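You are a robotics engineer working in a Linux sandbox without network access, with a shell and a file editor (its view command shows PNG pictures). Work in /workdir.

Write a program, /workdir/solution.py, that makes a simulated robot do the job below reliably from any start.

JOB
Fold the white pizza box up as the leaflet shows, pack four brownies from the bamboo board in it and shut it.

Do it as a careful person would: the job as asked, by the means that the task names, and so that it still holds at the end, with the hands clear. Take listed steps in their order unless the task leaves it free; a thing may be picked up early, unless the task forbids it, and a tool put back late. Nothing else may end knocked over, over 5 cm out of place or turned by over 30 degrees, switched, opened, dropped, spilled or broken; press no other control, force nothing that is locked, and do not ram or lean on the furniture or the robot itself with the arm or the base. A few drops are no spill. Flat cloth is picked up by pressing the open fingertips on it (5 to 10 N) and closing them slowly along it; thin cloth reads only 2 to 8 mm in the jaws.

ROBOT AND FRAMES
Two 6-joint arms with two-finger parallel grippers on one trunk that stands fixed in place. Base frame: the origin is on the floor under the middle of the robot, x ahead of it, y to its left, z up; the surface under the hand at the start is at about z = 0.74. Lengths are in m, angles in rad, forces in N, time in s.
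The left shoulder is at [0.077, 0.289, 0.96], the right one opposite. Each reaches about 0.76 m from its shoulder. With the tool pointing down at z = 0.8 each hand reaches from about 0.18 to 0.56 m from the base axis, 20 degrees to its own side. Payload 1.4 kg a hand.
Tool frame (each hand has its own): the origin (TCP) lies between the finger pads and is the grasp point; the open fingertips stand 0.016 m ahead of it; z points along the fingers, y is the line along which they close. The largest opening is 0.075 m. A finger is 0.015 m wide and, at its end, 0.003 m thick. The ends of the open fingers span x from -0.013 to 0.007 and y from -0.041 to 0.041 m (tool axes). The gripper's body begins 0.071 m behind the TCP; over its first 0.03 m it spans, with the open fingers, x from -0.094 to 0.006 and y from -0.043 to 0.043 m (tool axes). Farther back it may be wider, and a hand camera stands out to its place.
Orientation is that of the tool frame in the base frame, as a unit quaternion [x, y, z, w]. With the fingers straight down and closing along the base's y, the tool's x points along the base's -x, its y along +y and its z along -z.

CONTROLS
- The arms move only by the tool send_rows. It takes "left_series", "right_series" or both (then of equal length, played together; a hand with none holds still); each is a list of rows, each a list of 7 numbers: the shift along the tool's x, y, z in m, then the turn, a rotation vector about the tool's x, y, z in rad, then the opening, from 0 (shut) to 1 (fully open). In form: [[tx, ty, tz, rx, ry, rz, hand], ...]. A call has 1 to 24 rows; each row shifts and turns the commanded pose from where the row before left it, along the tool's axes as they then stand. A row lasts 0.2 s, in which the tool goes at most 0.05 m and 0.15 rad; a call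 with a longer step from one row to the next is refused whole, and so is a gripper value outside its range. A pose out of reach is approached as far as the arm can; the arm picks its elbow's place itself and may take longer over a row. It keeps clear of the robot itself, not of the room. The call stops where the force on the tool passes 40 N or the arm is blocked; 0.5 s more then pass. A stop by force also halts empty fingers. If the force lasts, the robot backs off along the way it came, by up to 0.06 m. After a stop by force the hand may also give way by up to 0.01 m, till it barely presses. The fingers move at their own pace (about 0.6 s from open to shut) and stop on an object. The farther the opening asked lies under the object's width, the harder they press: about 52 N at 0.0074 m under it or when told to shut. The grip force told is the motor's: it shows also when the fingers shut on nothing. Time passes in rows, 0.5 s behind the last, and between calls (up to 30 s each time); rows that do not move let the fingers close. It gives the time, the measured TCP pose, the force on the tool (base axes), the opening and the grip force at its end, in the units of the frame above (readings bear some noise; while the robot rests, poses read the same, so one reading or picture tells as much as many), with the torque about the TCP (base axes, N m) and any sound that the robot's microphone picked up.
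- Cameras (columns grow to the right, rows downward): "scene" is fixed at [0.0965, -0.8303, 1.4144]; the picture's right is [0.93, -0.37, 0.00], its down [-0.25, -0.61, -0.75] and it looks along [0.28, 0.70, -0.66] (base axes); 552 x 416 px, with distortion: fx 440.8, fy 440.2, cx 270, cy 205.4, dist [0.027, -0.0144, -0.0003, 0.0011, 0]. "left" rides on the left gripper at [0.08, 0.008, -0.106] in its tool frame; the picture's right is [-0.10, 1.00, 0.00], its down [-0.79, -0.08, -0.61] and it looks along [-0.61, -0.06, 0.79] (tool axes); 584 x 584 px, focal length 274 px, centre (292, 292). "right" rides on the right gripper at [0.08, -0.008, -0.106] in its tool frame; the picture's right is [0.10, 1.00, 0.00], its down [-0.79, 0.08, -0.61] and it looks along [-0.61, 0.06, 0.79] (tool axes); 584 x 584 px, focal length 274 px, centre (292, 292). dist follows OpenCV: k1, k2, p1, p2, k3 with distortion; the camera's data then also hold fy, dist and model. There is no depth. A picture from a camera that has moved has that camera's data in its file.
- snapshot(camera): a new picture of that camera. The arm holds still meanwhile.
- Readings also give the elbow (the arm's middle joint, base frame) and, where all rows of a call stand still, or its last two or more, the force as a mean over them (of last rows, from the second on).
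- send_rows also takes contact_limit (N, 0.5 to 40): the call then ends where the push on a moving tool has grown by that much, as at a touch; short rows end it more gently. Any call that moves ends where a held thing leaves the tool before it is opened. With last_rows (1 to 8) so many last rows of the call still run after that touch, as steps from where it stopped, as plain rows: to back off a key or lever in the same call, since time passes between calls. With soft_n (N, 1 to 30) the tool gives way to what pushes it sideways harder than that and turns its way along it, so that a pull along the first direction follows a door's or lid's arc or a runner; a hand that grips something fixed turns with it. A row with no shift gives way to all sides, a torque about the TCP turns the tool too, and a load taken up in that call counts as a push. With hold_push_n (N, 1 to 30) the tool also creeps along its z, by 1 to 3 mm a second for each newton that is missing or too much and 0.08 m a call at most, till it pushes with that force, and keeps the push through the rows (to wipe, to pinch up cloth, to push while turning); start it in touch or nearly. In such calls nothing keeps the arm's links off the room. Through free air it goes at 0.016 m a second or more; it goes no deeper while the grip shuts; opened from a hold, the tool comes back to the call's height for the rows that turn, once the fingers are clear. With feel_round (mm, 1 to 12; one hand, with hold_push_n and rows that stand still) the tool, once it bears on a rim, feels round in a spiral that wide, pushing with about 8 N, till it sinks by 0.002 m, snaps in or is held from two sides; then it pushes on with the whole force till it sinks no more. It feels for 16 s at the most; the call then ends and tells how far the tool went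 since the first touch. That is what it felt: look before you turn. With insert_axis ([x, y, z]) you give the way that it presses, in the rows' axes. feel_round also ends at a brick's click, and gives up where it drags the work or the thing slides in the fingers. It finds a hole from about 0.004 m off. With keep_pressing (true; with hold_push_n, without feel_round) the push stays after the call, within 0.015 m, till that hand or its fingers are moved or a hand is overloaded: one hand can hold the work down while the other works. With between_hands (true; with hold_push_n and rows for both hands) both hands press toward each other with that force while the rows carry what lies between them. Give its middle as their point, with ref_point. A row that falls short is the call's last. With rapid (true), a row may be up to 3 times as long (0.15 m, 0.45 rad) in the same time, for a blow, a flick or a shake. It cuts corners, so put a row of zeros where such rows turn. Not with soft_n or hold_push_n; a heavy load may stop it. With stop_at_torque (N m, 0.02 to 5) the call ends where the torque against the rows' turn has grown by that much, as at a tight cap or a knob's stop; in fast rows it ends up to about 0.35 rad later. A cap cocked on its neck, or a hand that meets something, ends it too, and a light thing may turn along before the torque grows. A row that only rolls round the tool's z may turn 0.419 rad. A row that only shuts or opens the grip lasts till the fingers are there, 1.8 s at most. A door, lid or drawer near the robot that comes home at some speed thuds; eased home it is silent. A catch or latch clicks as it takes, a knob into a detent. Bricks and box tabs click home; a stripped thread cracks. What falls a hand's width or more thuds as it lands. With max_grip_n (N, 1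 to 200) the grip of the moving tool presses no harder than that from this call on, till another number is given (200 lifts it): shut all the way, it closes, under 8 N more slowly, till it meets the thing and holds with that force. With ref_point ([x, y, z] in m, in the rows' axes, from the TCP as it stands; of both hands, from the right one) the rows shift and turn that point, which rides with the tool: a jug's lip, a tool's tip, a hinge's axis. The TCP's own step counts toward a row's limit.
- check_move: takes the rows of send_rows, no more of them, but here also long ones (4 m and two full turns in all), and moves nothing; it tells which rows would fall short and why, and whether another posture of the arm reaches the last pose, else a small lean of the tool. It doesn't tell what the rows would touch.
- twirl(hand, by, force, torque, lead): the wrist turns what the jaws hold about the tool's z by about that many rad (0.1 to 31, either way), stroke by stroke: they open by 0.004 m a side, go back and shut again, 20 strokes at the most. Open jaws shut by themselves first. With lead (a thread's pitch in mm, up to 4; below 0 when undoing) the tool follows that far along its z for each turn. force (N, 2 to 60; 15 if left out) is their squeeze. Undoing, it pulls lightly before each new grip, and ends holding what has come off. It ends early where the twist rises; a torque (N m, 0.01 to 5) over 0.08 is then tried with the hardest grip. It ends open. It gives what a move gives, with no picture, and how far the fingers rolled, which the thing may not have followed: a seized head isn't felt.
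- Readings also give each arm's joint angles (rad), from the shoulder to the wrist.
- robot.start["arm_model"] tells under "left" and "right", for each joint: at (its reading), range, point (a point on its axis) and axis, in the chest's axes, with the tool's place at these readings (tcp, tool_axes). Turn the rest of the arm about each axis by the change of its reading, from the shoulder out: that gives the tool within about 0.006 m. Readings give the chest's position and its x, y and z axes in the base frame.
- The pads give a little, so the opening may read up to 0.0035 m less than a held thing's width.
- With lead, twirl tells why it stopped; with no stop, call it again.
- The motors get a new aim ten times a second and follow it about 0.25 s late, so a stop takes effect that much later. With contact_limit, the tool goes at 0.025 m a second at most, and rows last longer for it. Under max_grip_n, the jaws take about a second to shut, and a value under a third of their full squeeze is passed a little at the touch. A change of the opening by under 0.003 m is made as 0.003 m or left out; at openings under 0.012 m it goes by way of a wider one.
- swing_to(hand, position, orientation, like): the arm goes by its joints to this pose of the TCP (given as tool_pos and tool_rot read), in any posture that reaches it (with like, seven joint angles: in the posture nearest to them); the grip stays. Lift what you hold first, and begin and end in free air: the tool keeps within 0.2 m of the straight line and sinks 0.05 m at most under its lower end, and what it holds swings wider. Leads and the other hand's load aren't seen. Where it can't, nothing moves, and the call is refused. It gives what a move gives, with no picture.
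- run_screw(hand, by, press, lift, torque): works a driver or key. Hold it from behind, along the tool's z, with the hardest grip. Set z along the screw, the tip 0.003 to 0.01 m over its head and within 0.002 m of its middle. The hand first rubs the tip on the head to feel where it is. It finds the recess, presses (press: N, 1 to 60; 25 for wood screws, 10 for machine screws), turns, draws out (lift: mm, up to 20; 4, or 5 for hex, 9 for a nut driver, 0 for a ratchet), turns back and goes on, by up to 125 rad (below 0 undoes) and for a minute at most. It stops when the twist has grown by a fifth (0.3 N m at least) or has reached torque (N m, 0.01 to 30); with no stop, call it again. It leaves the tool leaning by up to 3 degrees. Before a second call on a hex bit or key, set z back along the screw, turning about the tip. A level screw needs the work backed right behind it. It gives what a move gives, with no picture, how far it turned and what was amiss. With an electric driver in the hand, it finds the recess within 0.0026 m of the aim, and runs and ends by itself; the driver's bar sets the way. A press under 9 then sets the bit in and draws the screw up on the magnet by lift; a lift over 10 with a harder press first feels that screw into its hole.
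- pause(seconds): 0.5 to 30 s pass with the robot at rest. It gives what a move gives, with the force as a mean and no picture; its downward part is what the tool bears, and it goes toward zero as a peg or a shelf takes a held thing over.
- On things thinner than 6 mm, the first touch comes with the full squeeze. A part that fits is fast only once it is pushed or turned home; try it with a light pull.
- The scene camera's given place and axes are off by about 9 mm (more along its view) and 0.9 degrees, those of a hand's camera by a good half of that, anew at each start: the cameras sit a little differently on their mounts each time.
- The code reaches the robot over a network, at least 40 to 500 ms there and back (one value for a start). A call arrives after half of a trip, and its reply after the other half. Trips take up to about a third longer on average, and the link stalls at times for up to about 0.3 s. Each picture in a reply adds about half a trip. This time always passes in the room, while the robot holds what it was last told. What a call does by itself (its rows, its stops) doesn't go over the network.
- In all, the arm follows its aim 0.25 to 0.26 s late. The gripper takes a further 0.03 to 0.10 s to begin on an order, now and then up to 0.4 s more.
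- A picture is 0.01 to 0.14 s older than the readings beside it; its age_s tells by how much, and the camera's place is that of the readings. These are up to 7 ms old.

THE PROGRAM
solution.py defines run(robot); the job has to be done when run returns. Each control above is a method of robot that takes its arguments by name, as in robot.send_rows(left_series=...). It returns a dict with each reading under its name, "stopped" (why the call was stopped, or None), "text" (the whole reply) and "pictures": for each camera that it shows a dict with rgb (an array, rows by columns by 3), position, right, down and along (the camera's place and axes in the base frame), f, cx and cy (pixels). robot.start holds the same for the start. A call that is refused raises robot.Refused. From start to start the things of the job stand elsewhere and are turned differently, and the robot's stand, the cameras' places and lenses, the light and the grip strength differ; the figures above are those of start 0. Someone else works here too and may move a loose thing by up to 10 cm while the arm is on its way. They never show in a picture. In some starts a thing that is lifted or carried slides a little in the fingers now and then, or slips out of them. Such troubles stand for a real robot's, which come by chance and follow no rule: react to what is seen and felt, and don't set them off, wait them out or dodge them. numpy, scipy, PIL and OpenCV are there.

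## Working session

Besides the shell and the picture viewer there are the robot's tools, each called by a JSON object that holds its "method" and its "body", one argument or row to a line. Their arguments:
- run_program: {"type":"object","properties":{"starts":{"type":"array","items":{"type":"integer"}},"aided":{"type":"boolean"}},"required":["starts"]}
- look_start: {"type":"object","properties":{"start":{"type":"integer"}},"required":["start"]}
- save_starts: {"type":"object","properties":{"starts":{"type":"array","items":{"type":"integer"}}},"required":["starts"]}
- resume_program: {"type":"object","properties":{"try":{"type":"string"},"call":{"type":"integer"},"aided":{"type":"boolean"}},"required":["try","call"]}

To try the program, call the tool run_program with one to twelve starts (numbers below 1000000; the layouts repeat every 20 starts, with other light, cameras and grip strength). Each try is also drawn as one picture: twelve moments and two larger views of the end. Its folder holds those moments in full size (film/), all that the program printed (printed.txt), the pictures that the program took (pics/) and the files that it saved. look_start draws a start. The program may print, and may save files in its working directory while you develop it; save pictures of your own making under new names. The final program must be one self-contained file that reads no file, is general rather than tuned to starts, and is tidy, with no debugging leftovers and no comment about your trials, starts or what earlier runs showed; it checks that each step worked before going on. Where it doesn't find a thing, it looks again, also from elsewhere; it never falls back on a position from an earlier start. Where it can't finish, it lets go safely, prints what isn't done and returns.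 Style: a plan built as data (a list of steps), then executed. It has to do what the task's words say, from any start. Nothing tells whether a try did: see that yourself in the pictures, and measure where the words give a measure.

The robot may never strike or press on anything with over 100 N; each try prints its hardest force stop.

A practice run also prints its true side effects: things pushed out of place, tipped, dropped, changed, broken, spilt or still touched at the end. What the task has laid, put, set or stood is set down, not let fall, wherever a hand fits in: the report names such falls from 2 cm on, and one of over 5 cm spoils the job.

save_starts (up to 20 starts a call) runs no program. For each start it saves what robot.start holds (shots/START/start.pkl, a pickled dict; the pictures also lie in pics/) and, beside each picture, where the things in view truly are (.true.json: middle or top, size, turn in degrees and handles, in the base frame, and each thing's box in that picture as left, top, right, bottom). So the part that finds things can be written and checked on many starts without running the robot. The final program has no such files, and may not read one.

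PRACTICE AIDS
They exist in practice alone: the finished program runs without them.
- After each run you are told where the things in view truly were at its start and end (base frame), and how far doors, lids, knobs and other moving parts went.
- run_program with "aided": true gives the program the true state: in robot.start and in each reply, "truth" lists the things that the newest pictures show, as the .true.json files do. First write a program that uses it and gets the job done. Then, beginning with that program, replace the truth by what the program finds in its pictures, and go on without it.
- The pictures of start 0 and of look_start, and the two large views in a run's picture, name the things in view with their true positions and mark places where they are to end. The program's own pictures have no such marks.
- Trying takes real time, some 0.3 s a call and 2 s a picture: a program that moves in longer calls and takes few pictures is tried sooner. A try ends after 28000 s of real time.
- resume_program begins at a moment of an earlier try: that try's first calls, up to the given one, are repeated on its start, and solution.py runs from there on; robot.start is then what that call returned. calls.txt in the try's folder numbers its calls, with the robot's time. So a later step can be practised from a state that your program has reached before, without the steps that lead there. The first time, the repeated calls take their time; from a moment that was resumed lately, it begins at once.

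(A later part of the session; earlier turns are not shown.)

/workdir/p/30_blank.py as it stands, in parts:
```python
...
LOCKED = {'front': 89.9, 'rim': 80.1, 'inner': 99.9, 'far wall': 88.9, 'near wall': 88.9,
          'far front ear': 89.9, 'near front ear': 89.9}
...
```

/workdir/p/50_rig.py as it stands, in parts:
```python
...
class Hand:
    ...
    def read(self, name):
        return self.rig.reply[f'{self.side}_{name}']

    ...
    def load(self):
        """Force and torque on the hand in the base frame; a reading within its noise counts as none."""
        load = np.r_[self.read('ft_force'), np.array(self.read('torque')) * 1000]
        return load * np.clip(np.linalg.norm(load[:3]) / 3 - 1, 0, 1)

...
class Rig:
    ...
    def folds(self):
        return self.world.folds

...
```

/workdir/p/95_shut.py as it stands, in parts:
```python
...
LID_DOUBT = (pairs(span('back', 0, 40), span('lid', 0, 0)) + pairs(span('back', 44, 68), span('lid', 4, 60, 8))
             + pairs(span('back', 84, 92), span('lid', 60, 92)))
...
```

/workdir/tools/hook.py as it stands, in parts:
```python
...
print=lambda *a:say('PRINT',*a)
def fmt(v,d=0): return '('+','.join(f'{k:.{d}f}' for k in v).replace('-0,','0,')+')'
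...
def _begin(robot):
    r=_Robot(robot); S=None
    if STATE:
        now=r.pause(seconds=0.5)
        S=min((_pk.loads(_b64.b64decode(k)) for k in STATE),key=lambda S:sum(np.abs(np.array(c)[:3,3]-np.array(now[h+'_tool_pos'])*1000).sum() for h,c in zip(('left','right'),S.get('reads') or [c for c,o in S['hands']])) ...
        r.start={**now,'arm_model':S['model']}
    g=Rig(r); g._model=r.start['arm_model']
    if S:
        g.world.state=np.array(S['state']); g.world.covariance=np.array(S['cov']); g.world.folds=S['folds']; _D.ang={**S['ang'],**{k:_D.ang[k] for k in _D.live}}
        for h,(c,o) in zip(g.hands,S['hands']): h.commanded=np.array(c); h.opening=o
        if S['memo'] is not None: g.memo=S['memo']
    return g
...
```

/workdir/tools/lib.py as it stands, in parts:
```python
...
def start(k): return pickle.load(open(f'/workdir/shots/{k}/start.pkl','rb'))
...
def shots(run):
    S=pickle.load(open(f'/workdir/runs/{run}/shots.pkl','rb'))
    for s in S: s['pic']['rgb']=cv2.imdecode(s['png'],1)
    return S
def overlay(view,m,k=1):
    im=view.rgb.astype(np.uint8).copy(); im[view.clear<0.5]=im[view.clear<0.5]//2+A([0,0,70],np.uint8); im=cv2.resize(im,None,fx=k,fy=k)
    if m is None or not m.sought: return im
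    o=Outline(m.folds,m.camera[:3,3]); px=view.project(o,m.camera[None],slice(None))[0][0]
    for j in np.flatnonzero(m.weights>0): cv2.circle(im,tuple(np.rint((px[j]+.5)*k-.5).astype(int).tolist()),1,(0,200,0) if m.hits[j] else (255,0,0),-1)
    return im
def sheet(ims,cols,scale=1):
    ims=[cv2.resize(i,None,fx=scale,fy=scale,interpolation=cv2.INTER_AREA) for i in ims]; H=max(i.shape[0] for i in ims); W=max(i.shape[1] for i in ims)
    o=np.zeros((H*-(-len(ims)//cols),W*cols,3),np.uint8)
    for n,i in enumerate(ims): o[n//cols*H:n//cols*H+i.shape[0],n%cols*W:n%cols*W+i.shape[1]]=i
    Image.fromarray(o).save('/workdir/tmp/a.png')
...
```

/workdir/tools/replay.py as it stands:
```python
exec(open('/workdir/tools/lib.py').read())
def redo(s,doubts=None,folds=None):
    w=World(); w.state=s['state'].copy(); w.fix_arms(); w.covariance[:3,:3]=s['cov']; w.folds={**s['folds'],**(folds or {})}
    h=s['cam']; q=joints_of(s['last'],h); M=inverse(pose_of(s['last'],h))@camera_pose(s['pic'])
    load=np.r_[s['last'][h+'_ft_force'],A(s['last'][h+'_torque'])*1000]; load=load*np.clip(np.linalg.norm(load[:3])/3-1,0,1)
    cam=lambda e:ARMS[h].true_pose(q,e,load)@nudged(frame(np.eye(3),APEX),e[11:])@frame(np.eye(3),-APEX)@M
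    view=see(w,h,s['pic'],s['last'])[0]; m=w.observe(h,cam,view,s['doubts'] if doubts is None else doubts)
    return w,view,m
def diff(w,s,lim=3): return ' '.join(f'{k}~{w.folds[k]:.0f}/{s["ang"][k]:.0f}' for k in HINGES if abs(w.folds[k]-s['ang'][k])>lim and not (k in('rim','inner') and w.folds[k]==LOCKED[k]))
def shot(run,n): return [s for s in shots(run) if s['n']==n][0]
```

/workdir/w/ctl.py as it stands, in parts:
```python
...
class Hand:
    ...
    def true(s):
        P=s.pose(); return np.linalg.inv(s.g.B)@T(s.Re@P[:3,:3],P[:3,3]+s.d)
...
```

```bash
cd /workdir; python3 - <<'E'
exec(open('tools/replay.py').read())
s=shots('070_start4')[0]; print({k:round(v,1) for k,v in s['folds'].items()})
for s in shots('070_start4'):
    if 'state' not in s or s['n']<30: continue
    f={**s['folds'],**LOCKED}
    w,v,m=redo(s,[LID_DOUBT] if s['step']=='take_stock' or len(s['doubts'])==1 and len(s['doubts'][0])==len(LID_DOUBT) else None,f)
    print(s['n'],s['step'],s['cam'],f'{m.found:.0f}/{m.sought:.0f}' if m else None,[f"{w.folds[k]:.0f}/{s['ang'][k]:.0f}" for k in('back','lid','flap')],fmt(w.state[:3]-s['state'][:3]))
E
```

```text
{'front': 89.6, 'rim': 75.9, 'inner': 103.0, 'back': 27.9, 'lid': 0.0, 'flap': 53.6, 'far wall': 88.6, 'far front ear': 89.6, 'far back ear': 89.1, 'far wing': 85.0, 'near wall': 88.5, 'near front ear': 89.6, 'near back ear': 90.9, 'near wing': 84.4}
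35 take_stock left 123/149 ['51/48', '60/32', '53/54'] (-2,2,-0)
38 take_stock right 84/108 ['48/52', '37/33', '50/54'] (-3,2,-0)
41 take_stock left 92/106 ['47/46', '29/32', '53/54'] (-2,3,-0)
44 shut left 95/143 ['85/46', '65/32', '50/54'] (-1,5,-1)
62 shut left 95/120 ['89/90', '59/57', '55/54'] (-1,1,-0)
99 shut left 83/122 ['90/89', '89/92', '90/88'] (3,3,0)
109 shut left 84/125 ['90/89', '78/92', '91/88'] (-1,-1,-0)
112 shut left 62/83 ['91/89', '76/92', '91/88'] (1,0,-1)
130 shut left 75/95 ['90/88', '73/93', '44/85'] (-0,1,-0)
167 shut left 94/129 ['92/88', '96/94', '85/85'] (-2,5,0)
```

```bash
cd /workdir; python3 - <<'E'
exec(open('tools/replay.py').read())
ims=[]
for n in (99,109):
    s=shot('070_start4',n)
    for lid in (78,91):
        f={**s['folds'],**LOCKED,'back':89,'lid':lid,'flap':90}
        w,v,m=redo(s,[],f); print(n,lid,f'{m.found:.0f}/{m.sought:.0f} merit {m.merit:.0f}',w.folds['back'],w.folds['lid']); ims.append(overlay(v,m)[60:420])
sheet(ims,2)
E
```

```text
99 78 75/117 merit 32 89.85852397938206 78.00255618762374
99 91 82/121 merit 42 89.33334946412621 90.99125084574398
109 78 79/119 merit 38 89.79467101738538 77.74849840264362
109 91 93/128 merit 57 88.48891449744696 92.16142925591718
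```

View /workdir/tmp/a.png

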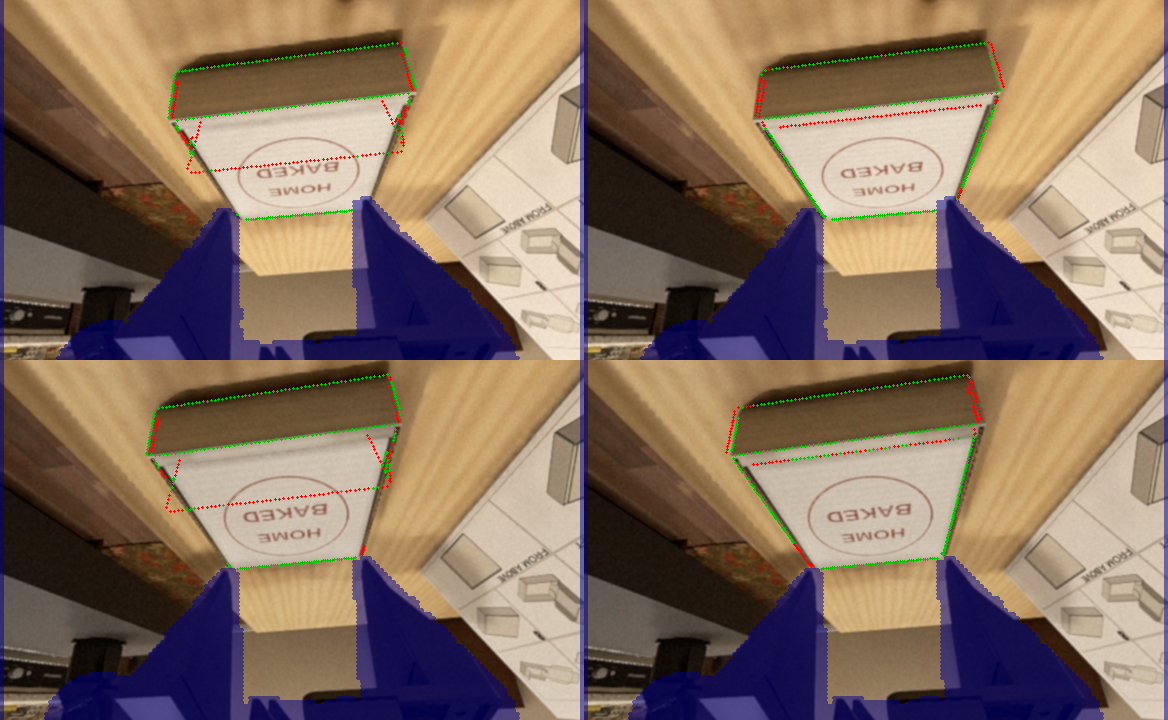

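```bash
cd /workdir; python3 - <<'E'
s=open('tools/hook.py').read()
s=s.replace("        for h,(c,o) in zip(g.hands,S['hands'])","        if g.folds['rim']>72 and g.folds['front']>85: g.folds.update(LOCKED)\n        for h,(c,o) in zip(g.hands,S['hands'])")
open('tools/hook.py','w').write(s)
E
./b "*ALL"
```

```text
(no output)
```

{"method": "run_program", "body": {
  "starts": [101,102,103,106,110,113],
  "aided": true
}}

```text
start 101: the program ran to its end; ended at 1567 s after 838 calls; force stops 0; side effects: none; picture: runs/071_start101/film.png
truly, at the start (base frame, m): white pizza box middle [0.383, -0.185, 0.741], turned -172.0 degrees; brownie middle [0.425, 0.077, 0.762], turned -86.0 degrees; white pizza box inside top [0.383, -0.187, 0.743], turned -172.0 degrees; brownie middle [0.338, 0.162, 0.762], turned -84.0 degrees; brownie middle [0.423, 0.163, 0.762], turned -93.0 degrees; brownie middle [0.339, 0.077, 0.762], turned -91.0 degrees; white pizza box right side middle [0.274, -0.201, 0.741], turned to 0.0 degrees (shut 90.0, open 0.0); white pizza box front wall middle [0.367, -0.071, 0.741], turned to -0.0 degrees (shut 90.0, open 0.0); white pizza box wall top middle [0.363, -0.043, 0.741], turned to -0.0 degrees (shut 90.0, open 0.0); bamboo board middle [0.381, 0.12, 0.746], turned -88.0 degrees; white pizza box right front ear middle [0.257, -0.085, 0.741], turned to -0.0 degrees (shut 90.0, open 0.0); white pizza box left side middle [0.493, -0.169, 0.741], turned to 0.0 degrees (shut 90.0, open 0.0); white pizza box back wall middle [0.4, -0.3, 0.741], turned to -0.0 degrees (shut 90.0, open 0.0); white pizza box inner wall middle [0.359, -0.017, 0.741], turned to 0.0 degrees (shut 90.0, open 0.0); white pizza box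 right back ear middle [0.29, -0.315, 0.741], turned to 0.0 degrees (shut 90.0, open 0.0); white pizza box left front ear middle [0.476, -0.053, 0.741], turned to -0.0 degrees (shut 90.0, open 0.0)
truly, at the end (base frame, m): white pizza box middle [0.398, -0.132, 0.741], turned -180.0 degrees; bamboo board middle [0.381, 0.12, 0.746], turned -88.0 degrees; white pizza box right back ear middle [0.339, -0.221, 0.766], turned to 90.9 degrees (shut 90.0, open 0.0); white pizza box back wall middle [0.399, -0.224, 0.766], turned to 88.8 degrees (shut 90.0, open 0.0); white pizza box wall top middle [0.398, -0.044, 0.79], turned to 78.4 degrees (shut 90.0, open 0.0); white pizza box front wall middle [0.398, -0.041, 0.766], turned to 89.5 degrees (shut 90.0, open 0.0); white pizza box inner wall middle [0.398, -0.048, 0.767], turned to 100.6 degrees (shut 90.0, open 0.0); white pizza box right lid wing middle [0.316, -0.136, 0.77], turned to 87.7 degrees (shut 90.0, open 0.0); white pizza box lid flap middle [0.398, -0.052, 0.769], turned to 88.4 degrees (shut 90.0, open 0.0); white pizza box lid middle [0.398, -0.138, 0.789], turned to 91.6 degrees (shut 90.0, open 0.0); white pizza box right side middle [0.311, -0.133, 0.766], turned to 89.2 degrees (shut 90.0, open 0.0); white pizza box left lid wing middle [0.481, -0.135, 0.77], turned to 87.7 degrees (shut 90.0, open 0.0); white pizza box left side middle [0.485, -0.132, 0.766], turned to 89.2 degrees (shut 90.0, open 0.0)
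truly, parts that move: white pizza box right side turns from 90 (shut) to 0 (open) degrees: 0 at the start, 0 to 103.8 on the way, 89.2 at the end; white pizza box front wall turns from 90 (shut) to 0 (open) degrees: -0 at the start, -0.6 to 107.4 on the way, 89.5 at the end; white pizza box wall top turns from 90 (shut) to 0 (open) degrees: -0 at the start, -0 to 83.9 on the way, 78.4 at the end; white pizza box right front ear turns from 90 (shut) to 0 (open) degrees: -0 at the start, -0 to 172 on the way, 90.8 at the end; white pizza box left side turns from 90 (shut) to 0 (open) degrees: 0 at the start, 0 to 103.9 on the way, 89.2 at the end; white pizza box back wall turns from 90 (shut) to 0 (open) degrees: -0 at the start, -1 to 90.5 on the way, 88.8 at the end; white pizza box inner wall turns from 90 (shut) to 0 (open) degrees: 0 at the start, 0 to 136.3 on the way, 100.6 at the end; white pizza box right back ear turns from 90 (shut) to 0 (open) degrees: 0 at the start, 0 to 172 on the way, 90.9 at the end

start 102: the program ran to its end; ended at 1376 s after 833 calls; force stops 0; side effects: none; picture: runs/071_start102/film.png
truly, at the start (base frame, m): white pizza box middle [0.385, -0.203, 0.741], turned -176.0 degrees; brownie middle [0.435, 0.084, 0.762], turned -77.0 degrees; white pizza box inside top [0.385, -0.205, 0.743], turned -176.0 degrees; brownie middle [0.351, 0.07, 0.762], turned -82.0 degrees; brownie middle [0.336, 0.154, 0.762], turned -75.0 degrees; brownie middle [0.42, 0.169, 0.762], turned -84.0 degrees; white pizza box right side middle [0.275, -0.211, 0.741], turned to 0.0 degrees (shut 90.0, open 0.0); white pizza box right front ear middle [0.267, -0.093, 0.741], turned to -0.0 degrees (shut 90.0, open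 0.0); white pizza box front wall middle [0.377, -0.088, 0.741], turned to -0.0 degrees (shut 90.0, open 0.0); white pizza box wall top middle [0.376, -0.06, 0.741], turned to -0.0 degrees (shut 90.0, open 0.0); bamboo board middle [0.386, 0.12, 0.746], turned -79.0 degrees; white pizza box right back ear middle [0.283, -0.326, 0.741], turned to 0.0 degrees (shut 90.0, open 0.0); white pizza box inner wall middle [0.374, -0.033, 0.741], turned to 0.0 degrees (shut 90.0, open 0.0); white pizza box back wall middle [0.393, -0.319, 0.741], turned to -0.0 degrees (shut 90.0, open 0.0); white pizza box left side middle [0.496, -0.196, 0.741], turned to 0.0 degrees (shut 90.0, open 0.0); white pizza box left front ear middle [0.488, -0.078, 0.741], turned to -0.0 degrees (shut 90.0, open 0.0)
truly, at the end (base frame, m): bamboo board middle [0.386, 0.12, 0.746], turned -79.0 degrees; white pizza box right back ear middle [0.324, -0.22, 0.766], turned to 91.1 degrees (shut 90.0, open 0.0); white pizza box back wall middle [0.384, -0.224, 0.766], turned to 88.3 degrees (shut 90.0, open 0.0); white pizza box wall top middle [0.382, -0.043, 0.791], turned to 73.1 degrees (shut 90.0, open 0.0); white pizza box front wall middle [0.382, -0.04, 0.766], turned to 89.7 degrees (shut 90.0, open 0.0); white pizza box inner wall middle [0.382, -0.047, 0.768], turned to 105.7 degrees (shut 90.0, open 0.0); white pizza box lid flap middle [0.382, -0.051, 0.771], turned to 88.4 degrees (shut 90.0, open 0.0); white pizza box lid middle [0.383, -0.138, 0.79], turned to 91.4 degrees (shut 90.0, open 0.0); white pizza box right lid wing middle [0.3, -0.136, 0.771], turned to 87.6 degrees (shut 90.0, open 0.0); white pizza box right side middle [0.296, -0.133, 0.766], turned to 89.1 degrees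 (shut 90.0, open 0.0); white pizza box left lid wing middle [0.466, -0.134, 0.771], turned to 87.6 degrees (shut 90.0, open 0.0); white pizza box left side middle [0.47, -0.131, 0.766], turned to 89.1 degrees (shut 90.0, open 0.0)
truly, parts that move: white pizza box right side turns from 90 (shut) to 0 (open) degrees: 0 at the start, 0 to 103.4 on the way, 89.1 at the end; white pizza box right front ear turns from 90 (shut) to 0 (open) degrees: -0 at the start, -0 to 172 on the way, 90.5 at the end; white pizza box front wall turns from 90 (shut) to 0 (open) degrees: -0 at the start, -0.1 to 108.1 on the way, 89.7 at the end; white pizza box wall top turns from 90 (shut) to 0 (open) degrees: -0 at the start, -0 to 80 on the way, 73.1 at the end; white pizza box right back ear turns from 90 (shut) to 0 (open) degrees: 0 at the start, 0 to 172 on the way, 91.1 at the end; white pizza box inner wall turns from 90 (shut) to 0 (open) degrees: 0 at the start, -0.1 to 149.3 on the way, 105.7 at the end; white pizza box back wall turns from 90 (shut) to 0 (open) degrees: -0 at the start, -0.5 to 90.5 on the way, 88.3 at the end; white pizza box left side turns from 90 (shut) to 0 (open) degrees: 0 at the start, 0 to 104.9 on the way, 89.1 at the end

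start 103: the program ran to its end; ended at 1388 s after 793 calls; force stops 0; side effects: none; picture: runs/071_start103/film.png
truly, at the start (base frame, m): white pizza box middle [0.383, -0.2, 0.741], turned -172.0 degrees; brownie middle [0.343, 0.173, 0.762], turned -86.0 degrees; white pizza box inside top [0.383, -0.202, 0.743], turned -172.0 degrees; brownie middle [0.428, 0.172, 0.762], turned -95.0 degrees; brownie middle [0.427, 0.086, 0.762], turned -88.0 degrees; brownie middle [0.341, 0.088, 0.762], turned -93.0 degrees; bamboo board middle [0.385, 0.13, 0.746], turned -90.0 degrees; white pizza box right side middle [0.273, -0.215, 0.741], turned to 0.0 degrees (shut 90.0, open 0.0); white pizza box front wall middle [0.367, -0.086, 0.741], turned to -0.0 degrees (shut 90.0, open 0.0); white pizza box right front ear middle [0.258, -0.099, 0.741], turned to -0.0 degrees (shut 90.0, open 0.0); white pizza box back wall middle [0.399, -0.315, 0.741], turned to -0.0 degrees (shut 90.0, open 0.0); white pizza box inner wall middle [0.36, -0.032, 0.741], turned to 0.0 degrees (shut 90.0, open 0.0); white pizza box wall top middle [0.364, -0.058, 0.741], turned to -0.0 degrees (shut 90.0, open 0.0); white pizza box right back ear middle [0.289, -0.329, 0.741], turned to 0.0 degrees (shut 90.0, open 0.0); white pizza box left side middle [0.493, -0.185, 0.741], turned to 0.0 degrees (shut 90.0, open 0.0); white pizza box left front ear middle [0.477, -0.069, 0.741], turned to -0.0 degrees (shut 90.0, open 0.0)
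truly, at the end (base frame, m): bamboo board middle [0.385, 0.13, 0.746], turned -90.0 degrees; white pizza box right back ear middle [0.322, -0.233, 0.766], turned to 91.5 degrees (shut 90.0, open 0.0); white pizza box back wall middle [0.382, -0.238, 0.766], turned to 88.6 degrees (shut 90.0, open 0.0); white pizza box lid middle [0.382, -0.152, 0.79], turned to 90.7 degrees (shut 90.0, open 0.0); white pizza box wall top middle [0.382, -0.057, 0.79], turned to 74.3 degrees (shut 90.0, open 0.0); white pizza box right lid wing middle [0.299, -0.148, 0.772], turned to 87.6 degrees (shut 90.0, open 0.0); white pizza box right side middle [0.295, -0.146, 0.766], turned to 89.0 degrees (shut 90.0, open 0.0); white pizza box front wall middle [0.382, -0.054, 0.766], turned to 89.7 degrees (shut 90.0, open 0.0); white pizza box inner wall middle [0.382, -0.061, 0.768], turned to 104.6 degrees (shut 90.0, open 0.0); white pizza box lid flap middle [0.382, -0.065, 0.772], turned to 89.1 degrees (shut 90.0, open 0.0); white pizza box left lid wing middle [0.465, -0.148, 0.772], turned to 87.6 degrees (shut 90.0, open 0.0); white pizza box left side middle [0.469, -0.145, 0.766], turned to 89.0 degrees (shut 90.0, open 0.0); pizza box leaflet middle [0.692, -0.19, 0.873], turned -83.0 degrees
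truly, parts that move: white pizza box right side turns from 90 (shut) to 0 (open) degrees: 0 at the start, 0 to 104 on the way, 89 at the end; white pizza box front wall turns from 90 (shut) to 0 (open) degrees: -0 at the start, -0.1 to 108.2 on the way, 89.7 at the end; white pizza box right front ear turns from 90 (shut) to 0 (open) degrees: -0 at the start, -0 to 172 on the way, 90.6 at the end; white pizza box back wall turns from 90 (shut) to 0 (open) degrees: -0 at the start, -0.5 to 90.6 on the way, 88.6 at the end; white pizza box inner wall turns from 90 (shut) to 0 (open) degrees: 0 at the start, -0.1 to 141.9 on the way, 104.6 at the end; white pizza box wall top turns from 90 (shut) to 0 (open) degrees: -0 at the start, -0 to 80 on the way, 74.3 at the end; white pizza box right back ear turns from 90 (shut) to 0 (open) degrees: 0 at the start, 0 to 172 on the way, 91.5 at the end; white pizza box left side turns from 90 (shut) to 0 (open) degrees: 0 at the start, 0 to 103.1 on the way, 89 at the end

start 106: the program ran to its end; ended at 1431 s after 752 calls; force stops 0; side effects: brownie broken; picture: runs/071_start106/film.png
truly, at the start (base frame, m): white pizza box middle [0.382, -0.199, 0.741], turned -179.0 degrees; brownie middle [0.334, 0.171, 0.762], turned -80.0 degrees; white pizza box inside top [0.383, -0.2, 0.743], turned -179.0 degrees; brownie middle [0.34, 0.086, 0.762], turned -87.0 degrees; brownie middle [0.426, 0.092, 0.762], turned -82.0 degrees; brownie middle [0.419, 0.178, 0.762], turned -89.0 degrees; bamboo board middle [0.38, 0.132, 0.746], turned -84.0 degrees; white pizza box right front ear middle [0.27, -0.083, 0.741], turned to -0.0 degrees (shut 90.0, open 0.0); white pizza box front wall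 middle [0.38, -0.083, 0.741], turned to -0.0 degrees (shut 90.0, open 0.0); white pizza box wall top middle [0.38, -0.055, 0.741], turned to -0.0 degrees (shut 90.0, open 0.0); white pizza box inner wall middle [0.379, -0.029, 0.741], turned to 0.0 degrees (shut 90.0, open 0.0); white pizza box right side middle [0.272, -0.201, 0.741], turned to 0.0 degrees (shut 90.0, open 0.0); white pizza box left front ear middle [0.491, -0.079, 0.741], turned to -0.0 degrees (shut 90.0, open 0.0); white pizza box left side middle [0.493, -0.197, 0.741], turned to 0.0 degrees (shut 90.0, open 0.0); white pizza box right back ear middle [0.274, -0.316, 0.741], turned to 0.0 degrees (shut 90.0, open 0.0); white pizza box back wall middle [0.385, -0.314, 0.741], turned to -0.0 degrees (shut 90.0, open 0.0)
truly, at the end (base frame, m): bamboo board middle [0.38, 0.132, 0.746], turned -84.0 degrees; white pizza box right back ear middle [0.313, -0.231, 0.766], turned to 92.5 degrees (shut 90.0, open 0.0); white pizza box back wall middle [0.373, -0.236, 0.766], turned to 89.4 degrees (shut 90.0, open 0.0); white pizza box wall top middle [0.373, -0.056, 0.79], turned to 74.6 degrees (shut 90.0, open 0.0); white pizza box lid middle [0.373, -0.15, 0.788], turned to 91.6 degrees (shut 90.0, open 0.0); white pizza box right lid wing middle [0.29, -0.147, 0.769], turned to 87.7 degrees (shut 90.0, open 0.0); white pizza box front wall middle [0.373, -0.053, 0.766], turned to 89.6 degrees (shut 90.0, open 0.0); white pizza box right side middle [0.286, -0.144, 0.766], turned to 89.3 degrees (shut 90.0, open 0.0); white pizza box inner wall middle [0.373, -0.06, 0.768], turned to 104.2 degrees (shut 90.0, open 0.0); white pizza box left lid wing middle [0.456, -0.147, 0.769], turned to 87.7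 degrees (shut 90.0, open 0.0); white pizza box left side middle [0.46, -0.144, 0.766], turned to 89.3 degrees (shut 90.0, open 0.0); pizza box leaflet middle [0.687, -0.181, 0.873], turned -90.0 degrees
truly, parts that move: white pizza box right front ear turns from 90 (shut) to 0 (open) degrees: -0 at the start, -0 to 172 on the way, 90.7 at the end; white pizza box front wall turns from 90 (shut) to 0 (open) degrees: -0 at the start, -0.1 to 106.6 on the way, 89.6 at the end; white pizza box wall top turns from 90 (shut) to 0 (open) degrees: -0 at the start, -0.5 to 80 on the way, 74.6 at the end; white pizza box inner wall turns from 90 (shut) to 0 (open) degrees: 0 at the start, -0.1 to 152.9 on the way, 104.2 at the end; white pizza box right side turns from 90 (shut) to 0 (open) degrees: 0 at the start, 0 to 103.1 on the way, 89.3 at the end; white pizza box left front ear turns from 90 (shut) to 0 (open) degrees: -0 at the start, -0.1 to 172 on the way, 90.7 at the end; white pizza box left side turns from 90 (shut) to 0 (open) degrees: 0 at the start, 0 to 107.9 on the way, 89.3 at the end; white pizza box right back ear turns from 90 (shut) to 0 (open) degrees: 0 at the start, 0 to 172 on the way, 92.5 at the end

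start 110: the program ran to its end; ended at 1349 s after 819 calls; force stops 1, the hardest at 40 N; side effects: none; picture: runs/071_start110/film.png
truly, at the start (base frame, m): white pizza box middle [0.388, -0.185, 0.741], turned 174.0 degrees; brownie middle [0.426, 0.076, 0.762], turned -83.0 degrees; white pizza box inside top [0.388, -0.187, 0.743], turned 174.0 degrees; brownie middle [0.419, 0.161, 0.762], turned -90.0 degrees; brownie middle [0.34, 0.07, 0.762], turned -88.0 degrees; brownie middle [0.334, 0.155, 0.762], turned -81.0 degrees; bamboo board middle [0.38, 0.116, 0.746], turned -85.0 degrees; white pizza box right side middle [0.278, -0.173, 0.741], turned to 0.0 degrees (shut 90.0, open 0.0); white pizza box inner wall middle [0.406, -0.016, 0.741], turned to 0.0 degrees (shut 90.0, open 0.0); white pizza box right front ear middle [0.291, -0.056, 0.741], turned to -0.0 degrees (shut 90.0, open 0.0); white pizza box wall top middle [0.403, -0.043, 0.741], turned to -0.0 degrees (shut 90.0, open 0.0); white pizza box front wall middle [0.4, -0.07, 0.741], turned to -0.0 degrees (shut 90.0, open 0.0); white pizza box right back ear middle [0.266, -0.288, 0.741], turned to 0.0 degrees (shut 90.0, open 0.0); white pizza box back wall middle [0.375, -0.3, 0.741], turned to -0.0 degrees (shut 90.0, open 0.0); white pizza box left side middle [0.498, -0.197, 0.741], turned to 0.0 degrees (shut 90.0, open 0.0); white pizza box left front ear middle [0.51, -0.08, 0.741], turned to -0.0 degrees (shut 90.0, open 0.0)
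truly, at the end (base frame, m): bamboo board middle [0.38, 0.116, 0.746], turned -85.0 degrees; white pizza box right back ear middle [0.32, -0.23, 0.766], turned to 91.4 degrees (shut 90.0, open 0.0); white pizza box back wall middle [0.38, -0.234, 0.766], turned to 88.6 degrees (shut 90.0, open 0.0); white pizza box wall top middle [0.377, -0.053, 0.79], turned to 75.7 degrees (shut 90.0, open 0.0); white pizza box lid middle [0.378, -0.148, 0.79], turned to 91.1 degrees (shut 90.0, open 0.0); white pizza box front wall middle [0.377, -0.05, 0.766], turned to 89.6 degrees (shut 90.0, open 0.0); white pizza box right lid wing middle [0.296, -0.146, 0.771], turned to 87.6 degrees (shut 90.0, open 0.0); white pizza box inner wall middle [0.377, -0.057, 0.768], turned to 103.2 degrees (shut 90.0, open 0.0); white pizza box lid flap middle [0.377, -0.061, 0.771], turned to 88.8 degrees (shut 90.0, open 0.0); white pizza box right side middle [0.292, -0.143, 0.766], turned to 89.1 degrees (shut 90.0, open 0.0); white pizza box left lid wing middle [0.461, -0.143, 0.771], turned to 87.6 degrees (shut 90.0, open 0.0); white pizza box left side middle [0.465, -0.141, 0.766], turned to 89.1 degrees (shut 90.0, open 0.0); pizza box leaflet middle [0.687, -0.172, 0.873], turned -84.0 degrees
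truly, parts that move: white pizza box right side turns from 90 (shut) to 0 (open) degrees: 0 at the start, 0 to 103.2 on the way, 89.1 at the end; white pizza box inner wall turns from 90 (shut) to 0 (open) degrees: 0 at the start, -0.1 to 147.5 on the way, 103.2 at the end; white pizza box right front ear turns from 90 (shut) to 0 (open) degrees: -0 at the start, -0 to 172 on the way, 90.8 at the end; white pizza box wall top turns from 90 (shut) to 0 (open) degrees: -0 at the start, -0 to 82.1 on the way, 75.7 at the end; white pizza box front wall turns from 90 (shut) to 0 (open) degrees: -0 at the start, -0.1 to 105.8 on the way, 89.6 at the end; white pizza box right back ear turns from 90 (shut) to 0 (open) degrees: 0 at the start, 0 to 172 on the way, 91.4 at the end; white pizza box back wall turns from 90 (shut) to 0 (open) degrees: -0 at the start, -0.9 to 90.5 on the way, 88.6 at the end; white pizza box left side turns from 90 (shut) to 0 (open) degrees: 0 at the start, 0 to 104.6 on the way, 89.1 at the end

start 113: the program ran to its end; ended at 1821 s after 913 calls; force stops 0; side effects: none; picture: runs/071_start113/film.png
truly, at the start (base frame, m): white pizza box middle [0.401, -0.188, 0.741], turned -175.0 degrees; brownie middle [0.423, 0.169, 0.762], turned -96.0 degrees; white pizza box inside top [0.402, -0.19, 0.743], turned -175.0 degrees; brownie middle [0.335, 0.085, 0.762], turned -94.0 degrees; brownie middle [0.421, 0.083, 0.762], turned -89.0 degrees; brownie middle [0.338, 0.17, 0.762], turned -87.0 degrees; bamboo board middle [0.38, 0.127, 0.746], turned -91.0 degrees; white pizza box right side middle [0.291, -0.197, 0.741], turned to 0.0 degrees (shut 90.0, open 0.0); white pizza box front wall middle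 [0.392, -0.073, 0.741], turned to -0.0 degrees (shut 90.0, open 0.0); white pizza box right front ear middle [0.282, -0.08, 0.741], turned to -0.0 degrees (shut 90.0, open 0.0); white pizza box wall top middle [0.39, -0.045, 0.741], turned to -0.0 degrees (shut 90.0, open 0.0); white pizza box inner wall middle [0.388, -0.018, 0.741], turned to 0.0 degrees (shut 90.0, open 0.0); white pizza box back wall middle [0.411, -0.303, 0.741], turned to -0.0 degrees (shut 90.0, open 0.0); white pizza box left side middle [0.512, -0.179, 0.741], turned to 0.0 degrees (shut 90.0, open 0.0); white pizza box right back ear middle [0.301, -0.312, 0.741], turned to 0.0 degrees (shut 90.0, open 0.0); white pizza box left front ear middle [0.502, -0.062, 0.741], turned to -0.0 degrees (shut 90.0, open 0.0)
truly, at the end (base frame, m): bamboo board middle [0.38, 0.127, 0.746], turned -91.0 degrees; white pizza box right back ear middle [0.315, -0.223, 0.766], turned to 90.8 degrees (shut 90.0, open 0.0); white pizza box back wall middle [0.375, -0.226, 0.766], turned to 88.9 degrees (shut 90.0, open 0.0); white pizza box wall top middle [0.373, -0.046, 0.79], turned to 75.6 degrees (shut 90.0, open 0.0); white pizza box front wall middle [0.373, -0.043, 0.766], turned to 89.6 degrees (shut 90.0, open 0.0); white pizza box inner wall middle [0.373, -0.05, 0.768], turned to 103.3 degrees (shut 90.0, open 0.0); white pizza box lid middle [0.374, -0.14, 0.788], turned to 92.3 degrees (shut 90.0, open 0.0); white pizza box right lid wing middle [0.291, -0.138, 0.769], turned to 87.8 degrees (shut 90.0, open 0.0); white pizza box right side middle [0.287, -0.135, 0.766], turned to 89.3 degrees (shut 90.0, open 0.0); white pizza box left lid wing middle [0.456, -0.136, 0.769], turned to 90.0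 degrees (shut 90.0, open 0.0); white pizza box left side middle [0.461, -0.133, 0.766], turned to 89.3 degrees (shut 90.0, open 0.0)
truly, parts that move: white pizza box right side turns from 90 (shut) to 0 (open) degrees: 0 at the start, 0 to 122.1 on the way, 89.3 at the end; white pizza box front wall turns from 90 (shut) to 0 (open) degrees: -0 at the start, -0.3 to 106.1 on the way, 89.6 at the end; white pizza box right front ear turns from 90 (shut) to 0 (open) degrees: -0 at the start, -0 to 172 on the way, 90 at the end; white pizza box wall top turns from 90 (shut) to 0 (open) degrees: -0 at the start, -0 to 80.6 on the way, 75.6 at the end; white pizza box inner wall turns from 90 (shut) to 0 (open) degrees: 0 at the start, -0.1 to 129.7 on the way, 103.3 at the end; white pizza box back wall turns from 90 (shut) to 0 (open) degrees: -0 at the start, -0.2 to 90.7 on the way, 88.9 at the end; white pizza box left side turns from 90 (shut) to 0 (open) degrees: 0 at the start, 0 to 110.3 on the way, 89.3 at the end; white pizza box right back ear turns from 90 (shut) to 0 (open) degrees: 0 at the start, 0 to 172 on the way, 90.8 at the end
```

```bash
cd /workdir; grep -n -E "PRINT|!|FAILED|SETBACK|Traceback|Error" runs/071_start*/log.txt | grep -v "click, click" | sed 's#runs/071_start##; s#/log.txt##; s#; the commanded.*##' | cut -c1-150
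```

```text
102:161:291 look L FAILED d(0,0,0) sd(8.1,8.1,2.0) rim~21/6 in~35/50 | 
102:162:PRINT Could not curl_inner_wall: the box was not where it was looked for.
102:164:   ! left hand out of reach, approached as far as the arm can: row 3 (row 3: the arm can't take that pose from this posture; short by 0.008 m 
102:405:PRINT Could not pack: the brownie is not between the fingers.
106:364:PRINT Could not pack: the brownie has slipped from the fingers.
110:20:   ! stopped in row 1 (right hand): the force on the tool passed its limit at 40 N (the readings are from after the stop)
110:22:PRINT Could not raise_wall: stopped in row 1 (right hand): the force on the tool passed its limit at 40 N (the readings are from after the stop
110:308:   ! right hand out of reach, approached as far as the arm can: row 4 (row 4: the arm would meet the robot's body; short by 0.003 m and 0.017 
110:309:PRINT Could not crease_wing: a pose was out of reach.
113:2:survey left FAILED
113:82:   ! stopped in row 1 (right hand): the held thing left the tool
113:361:PRINT Could not crease_wing: the near wing did not come up.
113:420:PRINT Could not raise_lid: the lid did not come up.
113:437:PRINT Could not raise_lid: the lid did not come up.
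```

```bash
cd /workdir; ./lg 071_start106 "== pack 1" "look" | sed '/== shut/,$d' | cut -c1-110; cat runs/071_start106/printed.txt | head; ls runs/071_start106
```

```text
== pack 1 @596 t1193
605 pick_up L(-33,230,16) e(2,0,-25) F(0,0,0) w62 g0
606 grip:pick_up L(-33,230,16) e(2,0,-25) F(0,-1,0) w47 g2
608 set_down L(-34,231,27) e(1,1,-2) F(1,-2,-1) w41 g10
609 set_down L(30,-18,70) e(-2,3,-1) r(0,1,0) F(-5,3,0) w40 g6 | bk=28
611 set_down L(36,-28,17) e(4,-7,-16) r(-2,-1,0) F(2,-1,8) w38 g18
PRINT Could not pack: the brownie has slipped from the fingers.
614 grip:let_go L(38,-28,23) e(2,0,0) F(-2,1,0) w51 g0
615 let_go L(40,-2,106) e(3,26,83) r(-1,-1,0) F(3,-5,0) w51 g0
== pack 2 @625 t1245
634 pick_up L(51,237,19) e(0,1,-22) F(0,-1,2) w62 g0
635 grip:pick_up L(51,237,18) e(0,1,-23) F(-1,1,2) w45 g6
637 set_down L(50,238,28) e(-1,2,-1) F(-1,-1,-1) w44 g3
638 set_down L(-34,-18,68) e(-2,3,-3) F(-3,4,1) w44 g3
640 set_down L(-32,-20,9) e(0,1,-24) F(-2,2,3) w44 g3
641 grip:set_down L(-32,-21,8) e(0,0,-25) F(-2,2,0) w52 g0 | F=88
642 set_down L(-29,5,85) e(3,-2,0) r(0,-1,0) F(4,-4,-2) w52 g0
== pack 3 @645 t1272
656 pick_up L(-40,316,17) e(1,0,-24) F(1,1,1) w62 g0
657 grip:pick_up L(-41,316,17) e(1,0,-24) F(0,-1,0) w45 g6
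659 set_down L(-42,317,28) e(0,1,-1) F(0,0,-2) w44 g3
660 set_down L(32,41,70) e(0,2,-1) F(-3,4,0) w44 g4
662 set_down L(30,41,8) e(-2,2,-25) F(-3,3,4) w44 g3
663 grip:set_down L(31,39,9) e(-1,0,-24) F(0,-1,0) w52 g0
664 set_down L(32,67,83) e(0,0,-2) F(-2,2,-1) w52 g0
== pack 4 @667 t1302
678 pick_up L(47,322,18) e(1,1,-23) F(2,0,0) w62 g0
679 grip:pick_up L(47,322,18) e(0,1,-23) F(0,0,1) w45 g7
681 set_down L(46,321,28) e(-1,1,-1) F(-1,1,-2) w44 g4
682 set_down L(-33,41,71) e(-1,2,0) F(-2,3,0) w44 g3
685 set_down L(-32,37,7) e(0,0,-26) F(-2,2,1) w44 g4
686 grip:set_down L(-31,37,7) e(1,1,-26) F(-1,0,0) w52 g0
687 set_down L(-31,69,83) e(1,2,-2) F(1,-2,0) w52 g0
calls.txt
data.pkl
film
film.png
log.txt
pics
printed.txt
shots.pkl
solution.py
states.pkl
```

```bash
cd /workdir; for r in 101 102 103 106 110 113; do echo -n "$r: "; grep -E "grip:pick_up|[0-9] set_down|== pack|PRINT Could not pack" runs/071_start$r/log.txt | grep -vE "w5[0-9]" | sed -E 's/.*(w[0-9]+) (g[0-9]+).*/\1\2/; s/== pack.*/|/; s/PRINT.*/X/' | tr '\n' ' '; echo; done; for r in 21 29 37 45 52; do echo -n "$r: "; grep -E "grip:pick_up|[0-9] set_down|== pack|PRINT Could not pack" runs/069_start$r/log.txt | grep -vE "w5[0-9]" | sed -E 's/.*(w[0-9]+) (g[0-9]+).*/\1\2/; s/== pack.*/|/; s/PRINT.*/X/' | tr '\n' ' '; echo; done; ./lg 071_start102 "== pack 1" | grep -B8 -A16 "not between" | cut -c1-110; python3 - <<'E'
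import pickle
for k in range(0,20,3):
    s=pickle.load(open(f'/workdir/shots/{k}/start.pkl','rb'))
import json,glob
S=set()
for f in glob.glob('/workdir/shots/*/pics/*.true.json'):
    d=json.load(open(f)); d=d if isinstance(d,list) else d.get('things',d)
    for t in d:
        if isinstance(t,dict) and t.get('name')=='brownie': S.add(str(t.get('size')))
print(S)
E
```

```text
101: | w44g5 w44g3 w44g4 w44g4 | w45g3 w45g3 w45g3 w45g3 | w45g8 w44g4 w44g4 w44g4 | w44g8 w43g4 w43g4 w43g4 
102: | w46g2 w46g2 w46g2 w46g2 | w0g18 X w44g5 w44g5 w44g5 w44g4 | w46g2 w46g2 w46g2 w46g2 | w43g5 w43g5 w43g5 w44g5 
103: | w47g2 w42g6 w42g6 w42g6 | w47g1 w44g4 w44g5 w44g4 | w46g2 w46g2 w46g2 w46g4 | w44g5 w44g4 w44g4 w44g4 
106: | w47g2 w41g10 w40g6 w38g18 X | w45g6 w44g3 w44g3 w44g3 | w45g6 w44g3 w44g4 w44g3 | w45g7 w44g4 w44g3 w44g4 
110: | w44g6 w44g4 w44g4 w44g4 | w47g2 w44g18 w44g4 w44g4 | w47g2 w47g2 w47g2 w47g2 | w44g4 w44g4 w44g4 w44g4 
113: | w44g5 w44g4 w44g3 w44g4 | w47g2 w47g2 w44g4 w44g4 | w47g1 w44g4 w44g4 w44g4 | w45g7 w44g2 w44g3 w44g4 
21: | w46g2 w46g2 w46g2 w46g2 | w45g3 w45g3 w45g2 w45g3 | w44g5 w44g5 w44g4 w44g4 | w44g8 w44g5 X w46g3 w46g2 w46g2 w46g2 
29: | w47g2 w45g0 X w45g1 w45g1 w45g2 w45g1 | w47g1 w44g0 X w46g12 w43g3 X w45g3 w45g2 X w46g3 w46g3 w46g2 w46g3 | w44g4 w44g4 w44g4 w44g3 | w44g5 w44g4 X w47g2 w46g4 X w45g8 w44g4 X w44g3 w44g4 w44g4 w44g4 
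37: | w44g3 w44g3 w44g3 w44g4 | w45g1 w45g1 w45g1 w45g1 | w44g4 w44g4 w44g3 w44g3 | w44g8 w43g4 X w45g9 w43g4 X w45g2 w45g0 w45g1 w45g1 
45: | w46g2 w46g2 X w45g7 w43g4 X w44g2 w44g2 w44g2 w44g2 | w46g2 w45g0 X w44g6 w44g4 X w47g2 w45g3 X w47g2 w43g4 X 
52: | w46g2 w43g5 X w47g2 w45g0 X w45g1 w45g2 w45g2 w45g1 | w45g3 w45g3 X w45g7 w46g3 w46g2 w46g2 | w46g2 w46g3 w46g2 w46g3 | w44g5 w44g3 X w45g3 w45g1 w45g0 w45g2 
675 set_down L(32,-22,9) e(-2,2,-24) F(0,-1,0) w46 g2
676 grip:set_down L(33,-22,8) e(-1,2,-25) F(0,2,0) w55 g0
677 set_down L(36,7,86) e(4,0,1) r(0,-1,0) F(4,-4,0) w55 g0
679 look L 119/132 s4 d(3,0,0) rim~80/73 in~100/106
== pack 2 @680 t1196
682 look L 119/130 s1 d(-1,1,0) rim~80/73 in~100/106
690 pick_up L(58,214,16) e(0,2,-23) F(-1,0,1) w62 g0
691 grip:pick_up L(58,213,16) e(0,1,-23) F(0,-1,0) w0 g18
PRINT Could not pack: the brownie is not between the fingers.
695 grip:let_go L(57,215,20) e(-1,1,-1) F(0,0,-2) w12 g0
696 let_go L(52,241,103) e(-6,28,81) F(2,-1,-2) w12 g0
702 look L 162/181 s1 d(-5,0,0) Nb~93/89 rim~80/73 in~100/106 Nw~81/86
705 look L 122/134 s1 d(3,-1,0) rim~80/73 in~100/106
712 pick_up L(-7,215,17) e(0,0,-24) F(0,0,2) w62 g0
713 grip:pick_up L(-7,215,17) e(0,0,-24) F(0,1,0) w44 g5
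715 set_down L(-7,214,27) e(-1,0,-2) F(0,0,-1) w44 g5
716 set_down L(-33,-21,71) e(-1,0,0) F(-1,2,0) w44 g5
718 set_down L(-33,-21,7) e(-1,0,-25) F(1,0,2) w44 g4
719 grip:set_down L(-33,-20,5) e(-1,1,-28) F(2,-1,0) w52 g0
720 set_down L(-32,8,83) e(0,1,-2) F(1,-2,-1) w52 g0
722 look L 112/126 s2 d(-4,6,0) rim~80/73 in~100/106
== pack 3 @723 t1252
725 look L 120/141 s3 d(7,-7,-1) rim~80/73 in~100/106
735 pick_up L(-43,286,16) e(-1,1,-25) F(0,0,2) w62 g0
736 grip:pick_up L(-43,285,15) e(-1,1,-25) F(1,0,0) w46 g2
{'[0.05, 0.05, 0.02]'}
```

```bash
cd /workdir; ./lg 071_start113 "== crease_wing near" | sed '/== crease_flap/,$d' | grep -E "look|PRINT|roll_edge|close_up" | grep -v "grip:" | cut -c1-120 | head -60
```

```text
476 look R 117/120 s0 d(-1,0,0)
478 look R 99/104 s1 d(1,-1,0)
483 roll_edge R(-61,-236,-5) e(8,-1,-7) r(-1,-1,-2) F(-1,0,14) w24 g0 | box=(372,-167)-2
484 roll_edge R(-75,-235,10) e(-2,1,-2) r(0,1,0) F(1,0,-1) w36 g0
487 look R 114/117 s0 d(-2,0,0)
489 look R 100/105 s1 d(0,0,0)
495 roll_edge R(-68,-235,-3) e(6,-1,-6) r(-1,-1,-2) F(-2,1,14) w20 g0 | Nw=1 box=(369,-168)-3
496 roll_edge R(-80,-235,10) e(-1,0,-1) F(0,0,-1) w33 g0 | Fb=92
499 look R 117/120 s0 d(-3,-1,0)
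501 look R 100/104 s0 d(0,0,0)
508 roll_edge R(-80,-240,-4) e(8,-6,-7) r(-2,-2,-1) F(-3,0,3) w13 g0 | box=(368,-171)-3
509 roll_edge R(-92,-239,9) e(-2,0,-1) r(0,1,0) F(1,-1,0) w26 g0
512 look R 117/118 s0 d(-1,-2,0)
514 look R 100/105 s0 d(0,0,0)
520 roll_edge R(-65,-235,-3) e(5,-2,-6) r(-1,-1,-2) F(0,0,16) w28 g0 | box=(366,-171)-3
521 roll_edge R(-77,-235,10) e(-2,0,-1) r(0,1,0) F(0,0,-1) w40 g0
524 look R 115/116 s0 d(-2,0,0)
526 look R 99/105 s0 d(0,0,0)
532 roll_edge R(-69,-237,-5) e(6,-2,-7) r(-1,-2,-2) F(-2,1,8) w19 g0 | Nw=1 box=(364,-171)-3
533 roll_edge R(-83,-236,9) e(-2,1,-2) r(0,1,0) F(1,0,-1) w31 g0 | box=(364,-172)-4
536 look R 114/117 s1 d(-2,-1,0)
538 look R 98/104 s0 d(0,0,0)
546 roll_edge R(-79,-243,-7) e(9,-7,-9) r(-2,-2,-1) F(-3,1,3) w1 g0 | box=(362,-175)-4
547 roll_edge R(-97,-242,9) e(-3,1,-2) r(0,1,0) F(1,0,-1) w12 g0 | box=(362,-174)-4
550 look R 113/118 s1 d(-2,-3,-1)
552 look R 97/104 s1 d(0,0,0)
559 roll_edge R(-70,-235,-2) e(4,-1,-4) r(-1,-1,-1) F(-2,-1,13) w28 g0 | Nw=6
560 roll_edge R(-80,-235,10) e(-2,-1,-2) F(1,1,-2) w41 g0 | box=(358,-174)-5
563 look R 117/119 s1 d(-4,0,-1) Nw~2/6
565 look R 101/105 s0 d(0,0,0) Nw~2/6
572 roll_edge R(-77,-237,-3) e(6,-2,-6) r(-1,-1,-1) F(-3,0,5) w16 g0 | Nw=5 box=(357,-174)-4
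573 roll_edge R(-88,-236,9) e(-2,0,-2) r(0,1,0) F(2,0,-1) w28 g0 | box=(357,-173)-5
576 look R 114/116 s1 d(-1,1,0)
578 look R 100/104 s0 d(0,0,0)
584 roll_edge R(-74,-234,2) e(-9,0,-1) r(0,2,0) F(-3,1,12) w39 g0 | Nw=28 box=(358,-173)-4
585 roll_edge R(-79,-234,10) e(-1,0,-2) r(0,1,0) F(1,-1,0) w51 g0 | Nw=22 box=(358,-172)-4
588 look R 112/114 s1 d(2,1,0)
590 look R 96/103 s1 d(0,1,0)
596 roll_edge R(-76,-235,1) e(-6,-2,-2) r(0,1,0) F(2,-1,17) w34 g13 | Nw=64 box=(359,-172)-3
597 roll_edge R(-83,-235,10) e(-3,1,-2) F(0,-1,-1) w46 g0 | Nw=32
600 look R 108/116 s0 d(1,0,1)
602 look R 82/103 s1 d(-1,1,0)
607 roll_edge R(-73,-233,-1) e(1,1,-4) r(0,0,-1) F(-1,1,13) w16 g1 | Nw=106
608 roll_edge R(-82,-233,10) e(-2,0,-1) F(2,-1,0) w26 g1 | Nw=67 box=(361,-172)-4
PRINT Could not crease_wing: the near wing did not come up.
619 look L 153/170 s0 d(0,-1,0) Nw~31/55
623 look L 104/117 s1 d(5,3,0) Fb~89/92 Nb~94/98 Nw~31/55
629 look L 93/109 s0 d(-2,3,0) Fb~89/92 Nb~94/98 Nw~31/55
632 look R 79/85 s0 d(-1,-2,0) Fb~89/92 Nb~94/98
634 look R 84/91 s0 d(-1,1,0) Fb~89/92 Nb~94/98
645 look R 71/74 s0 d(0,-1,0) Fb~89/92 Nb~94/98
```

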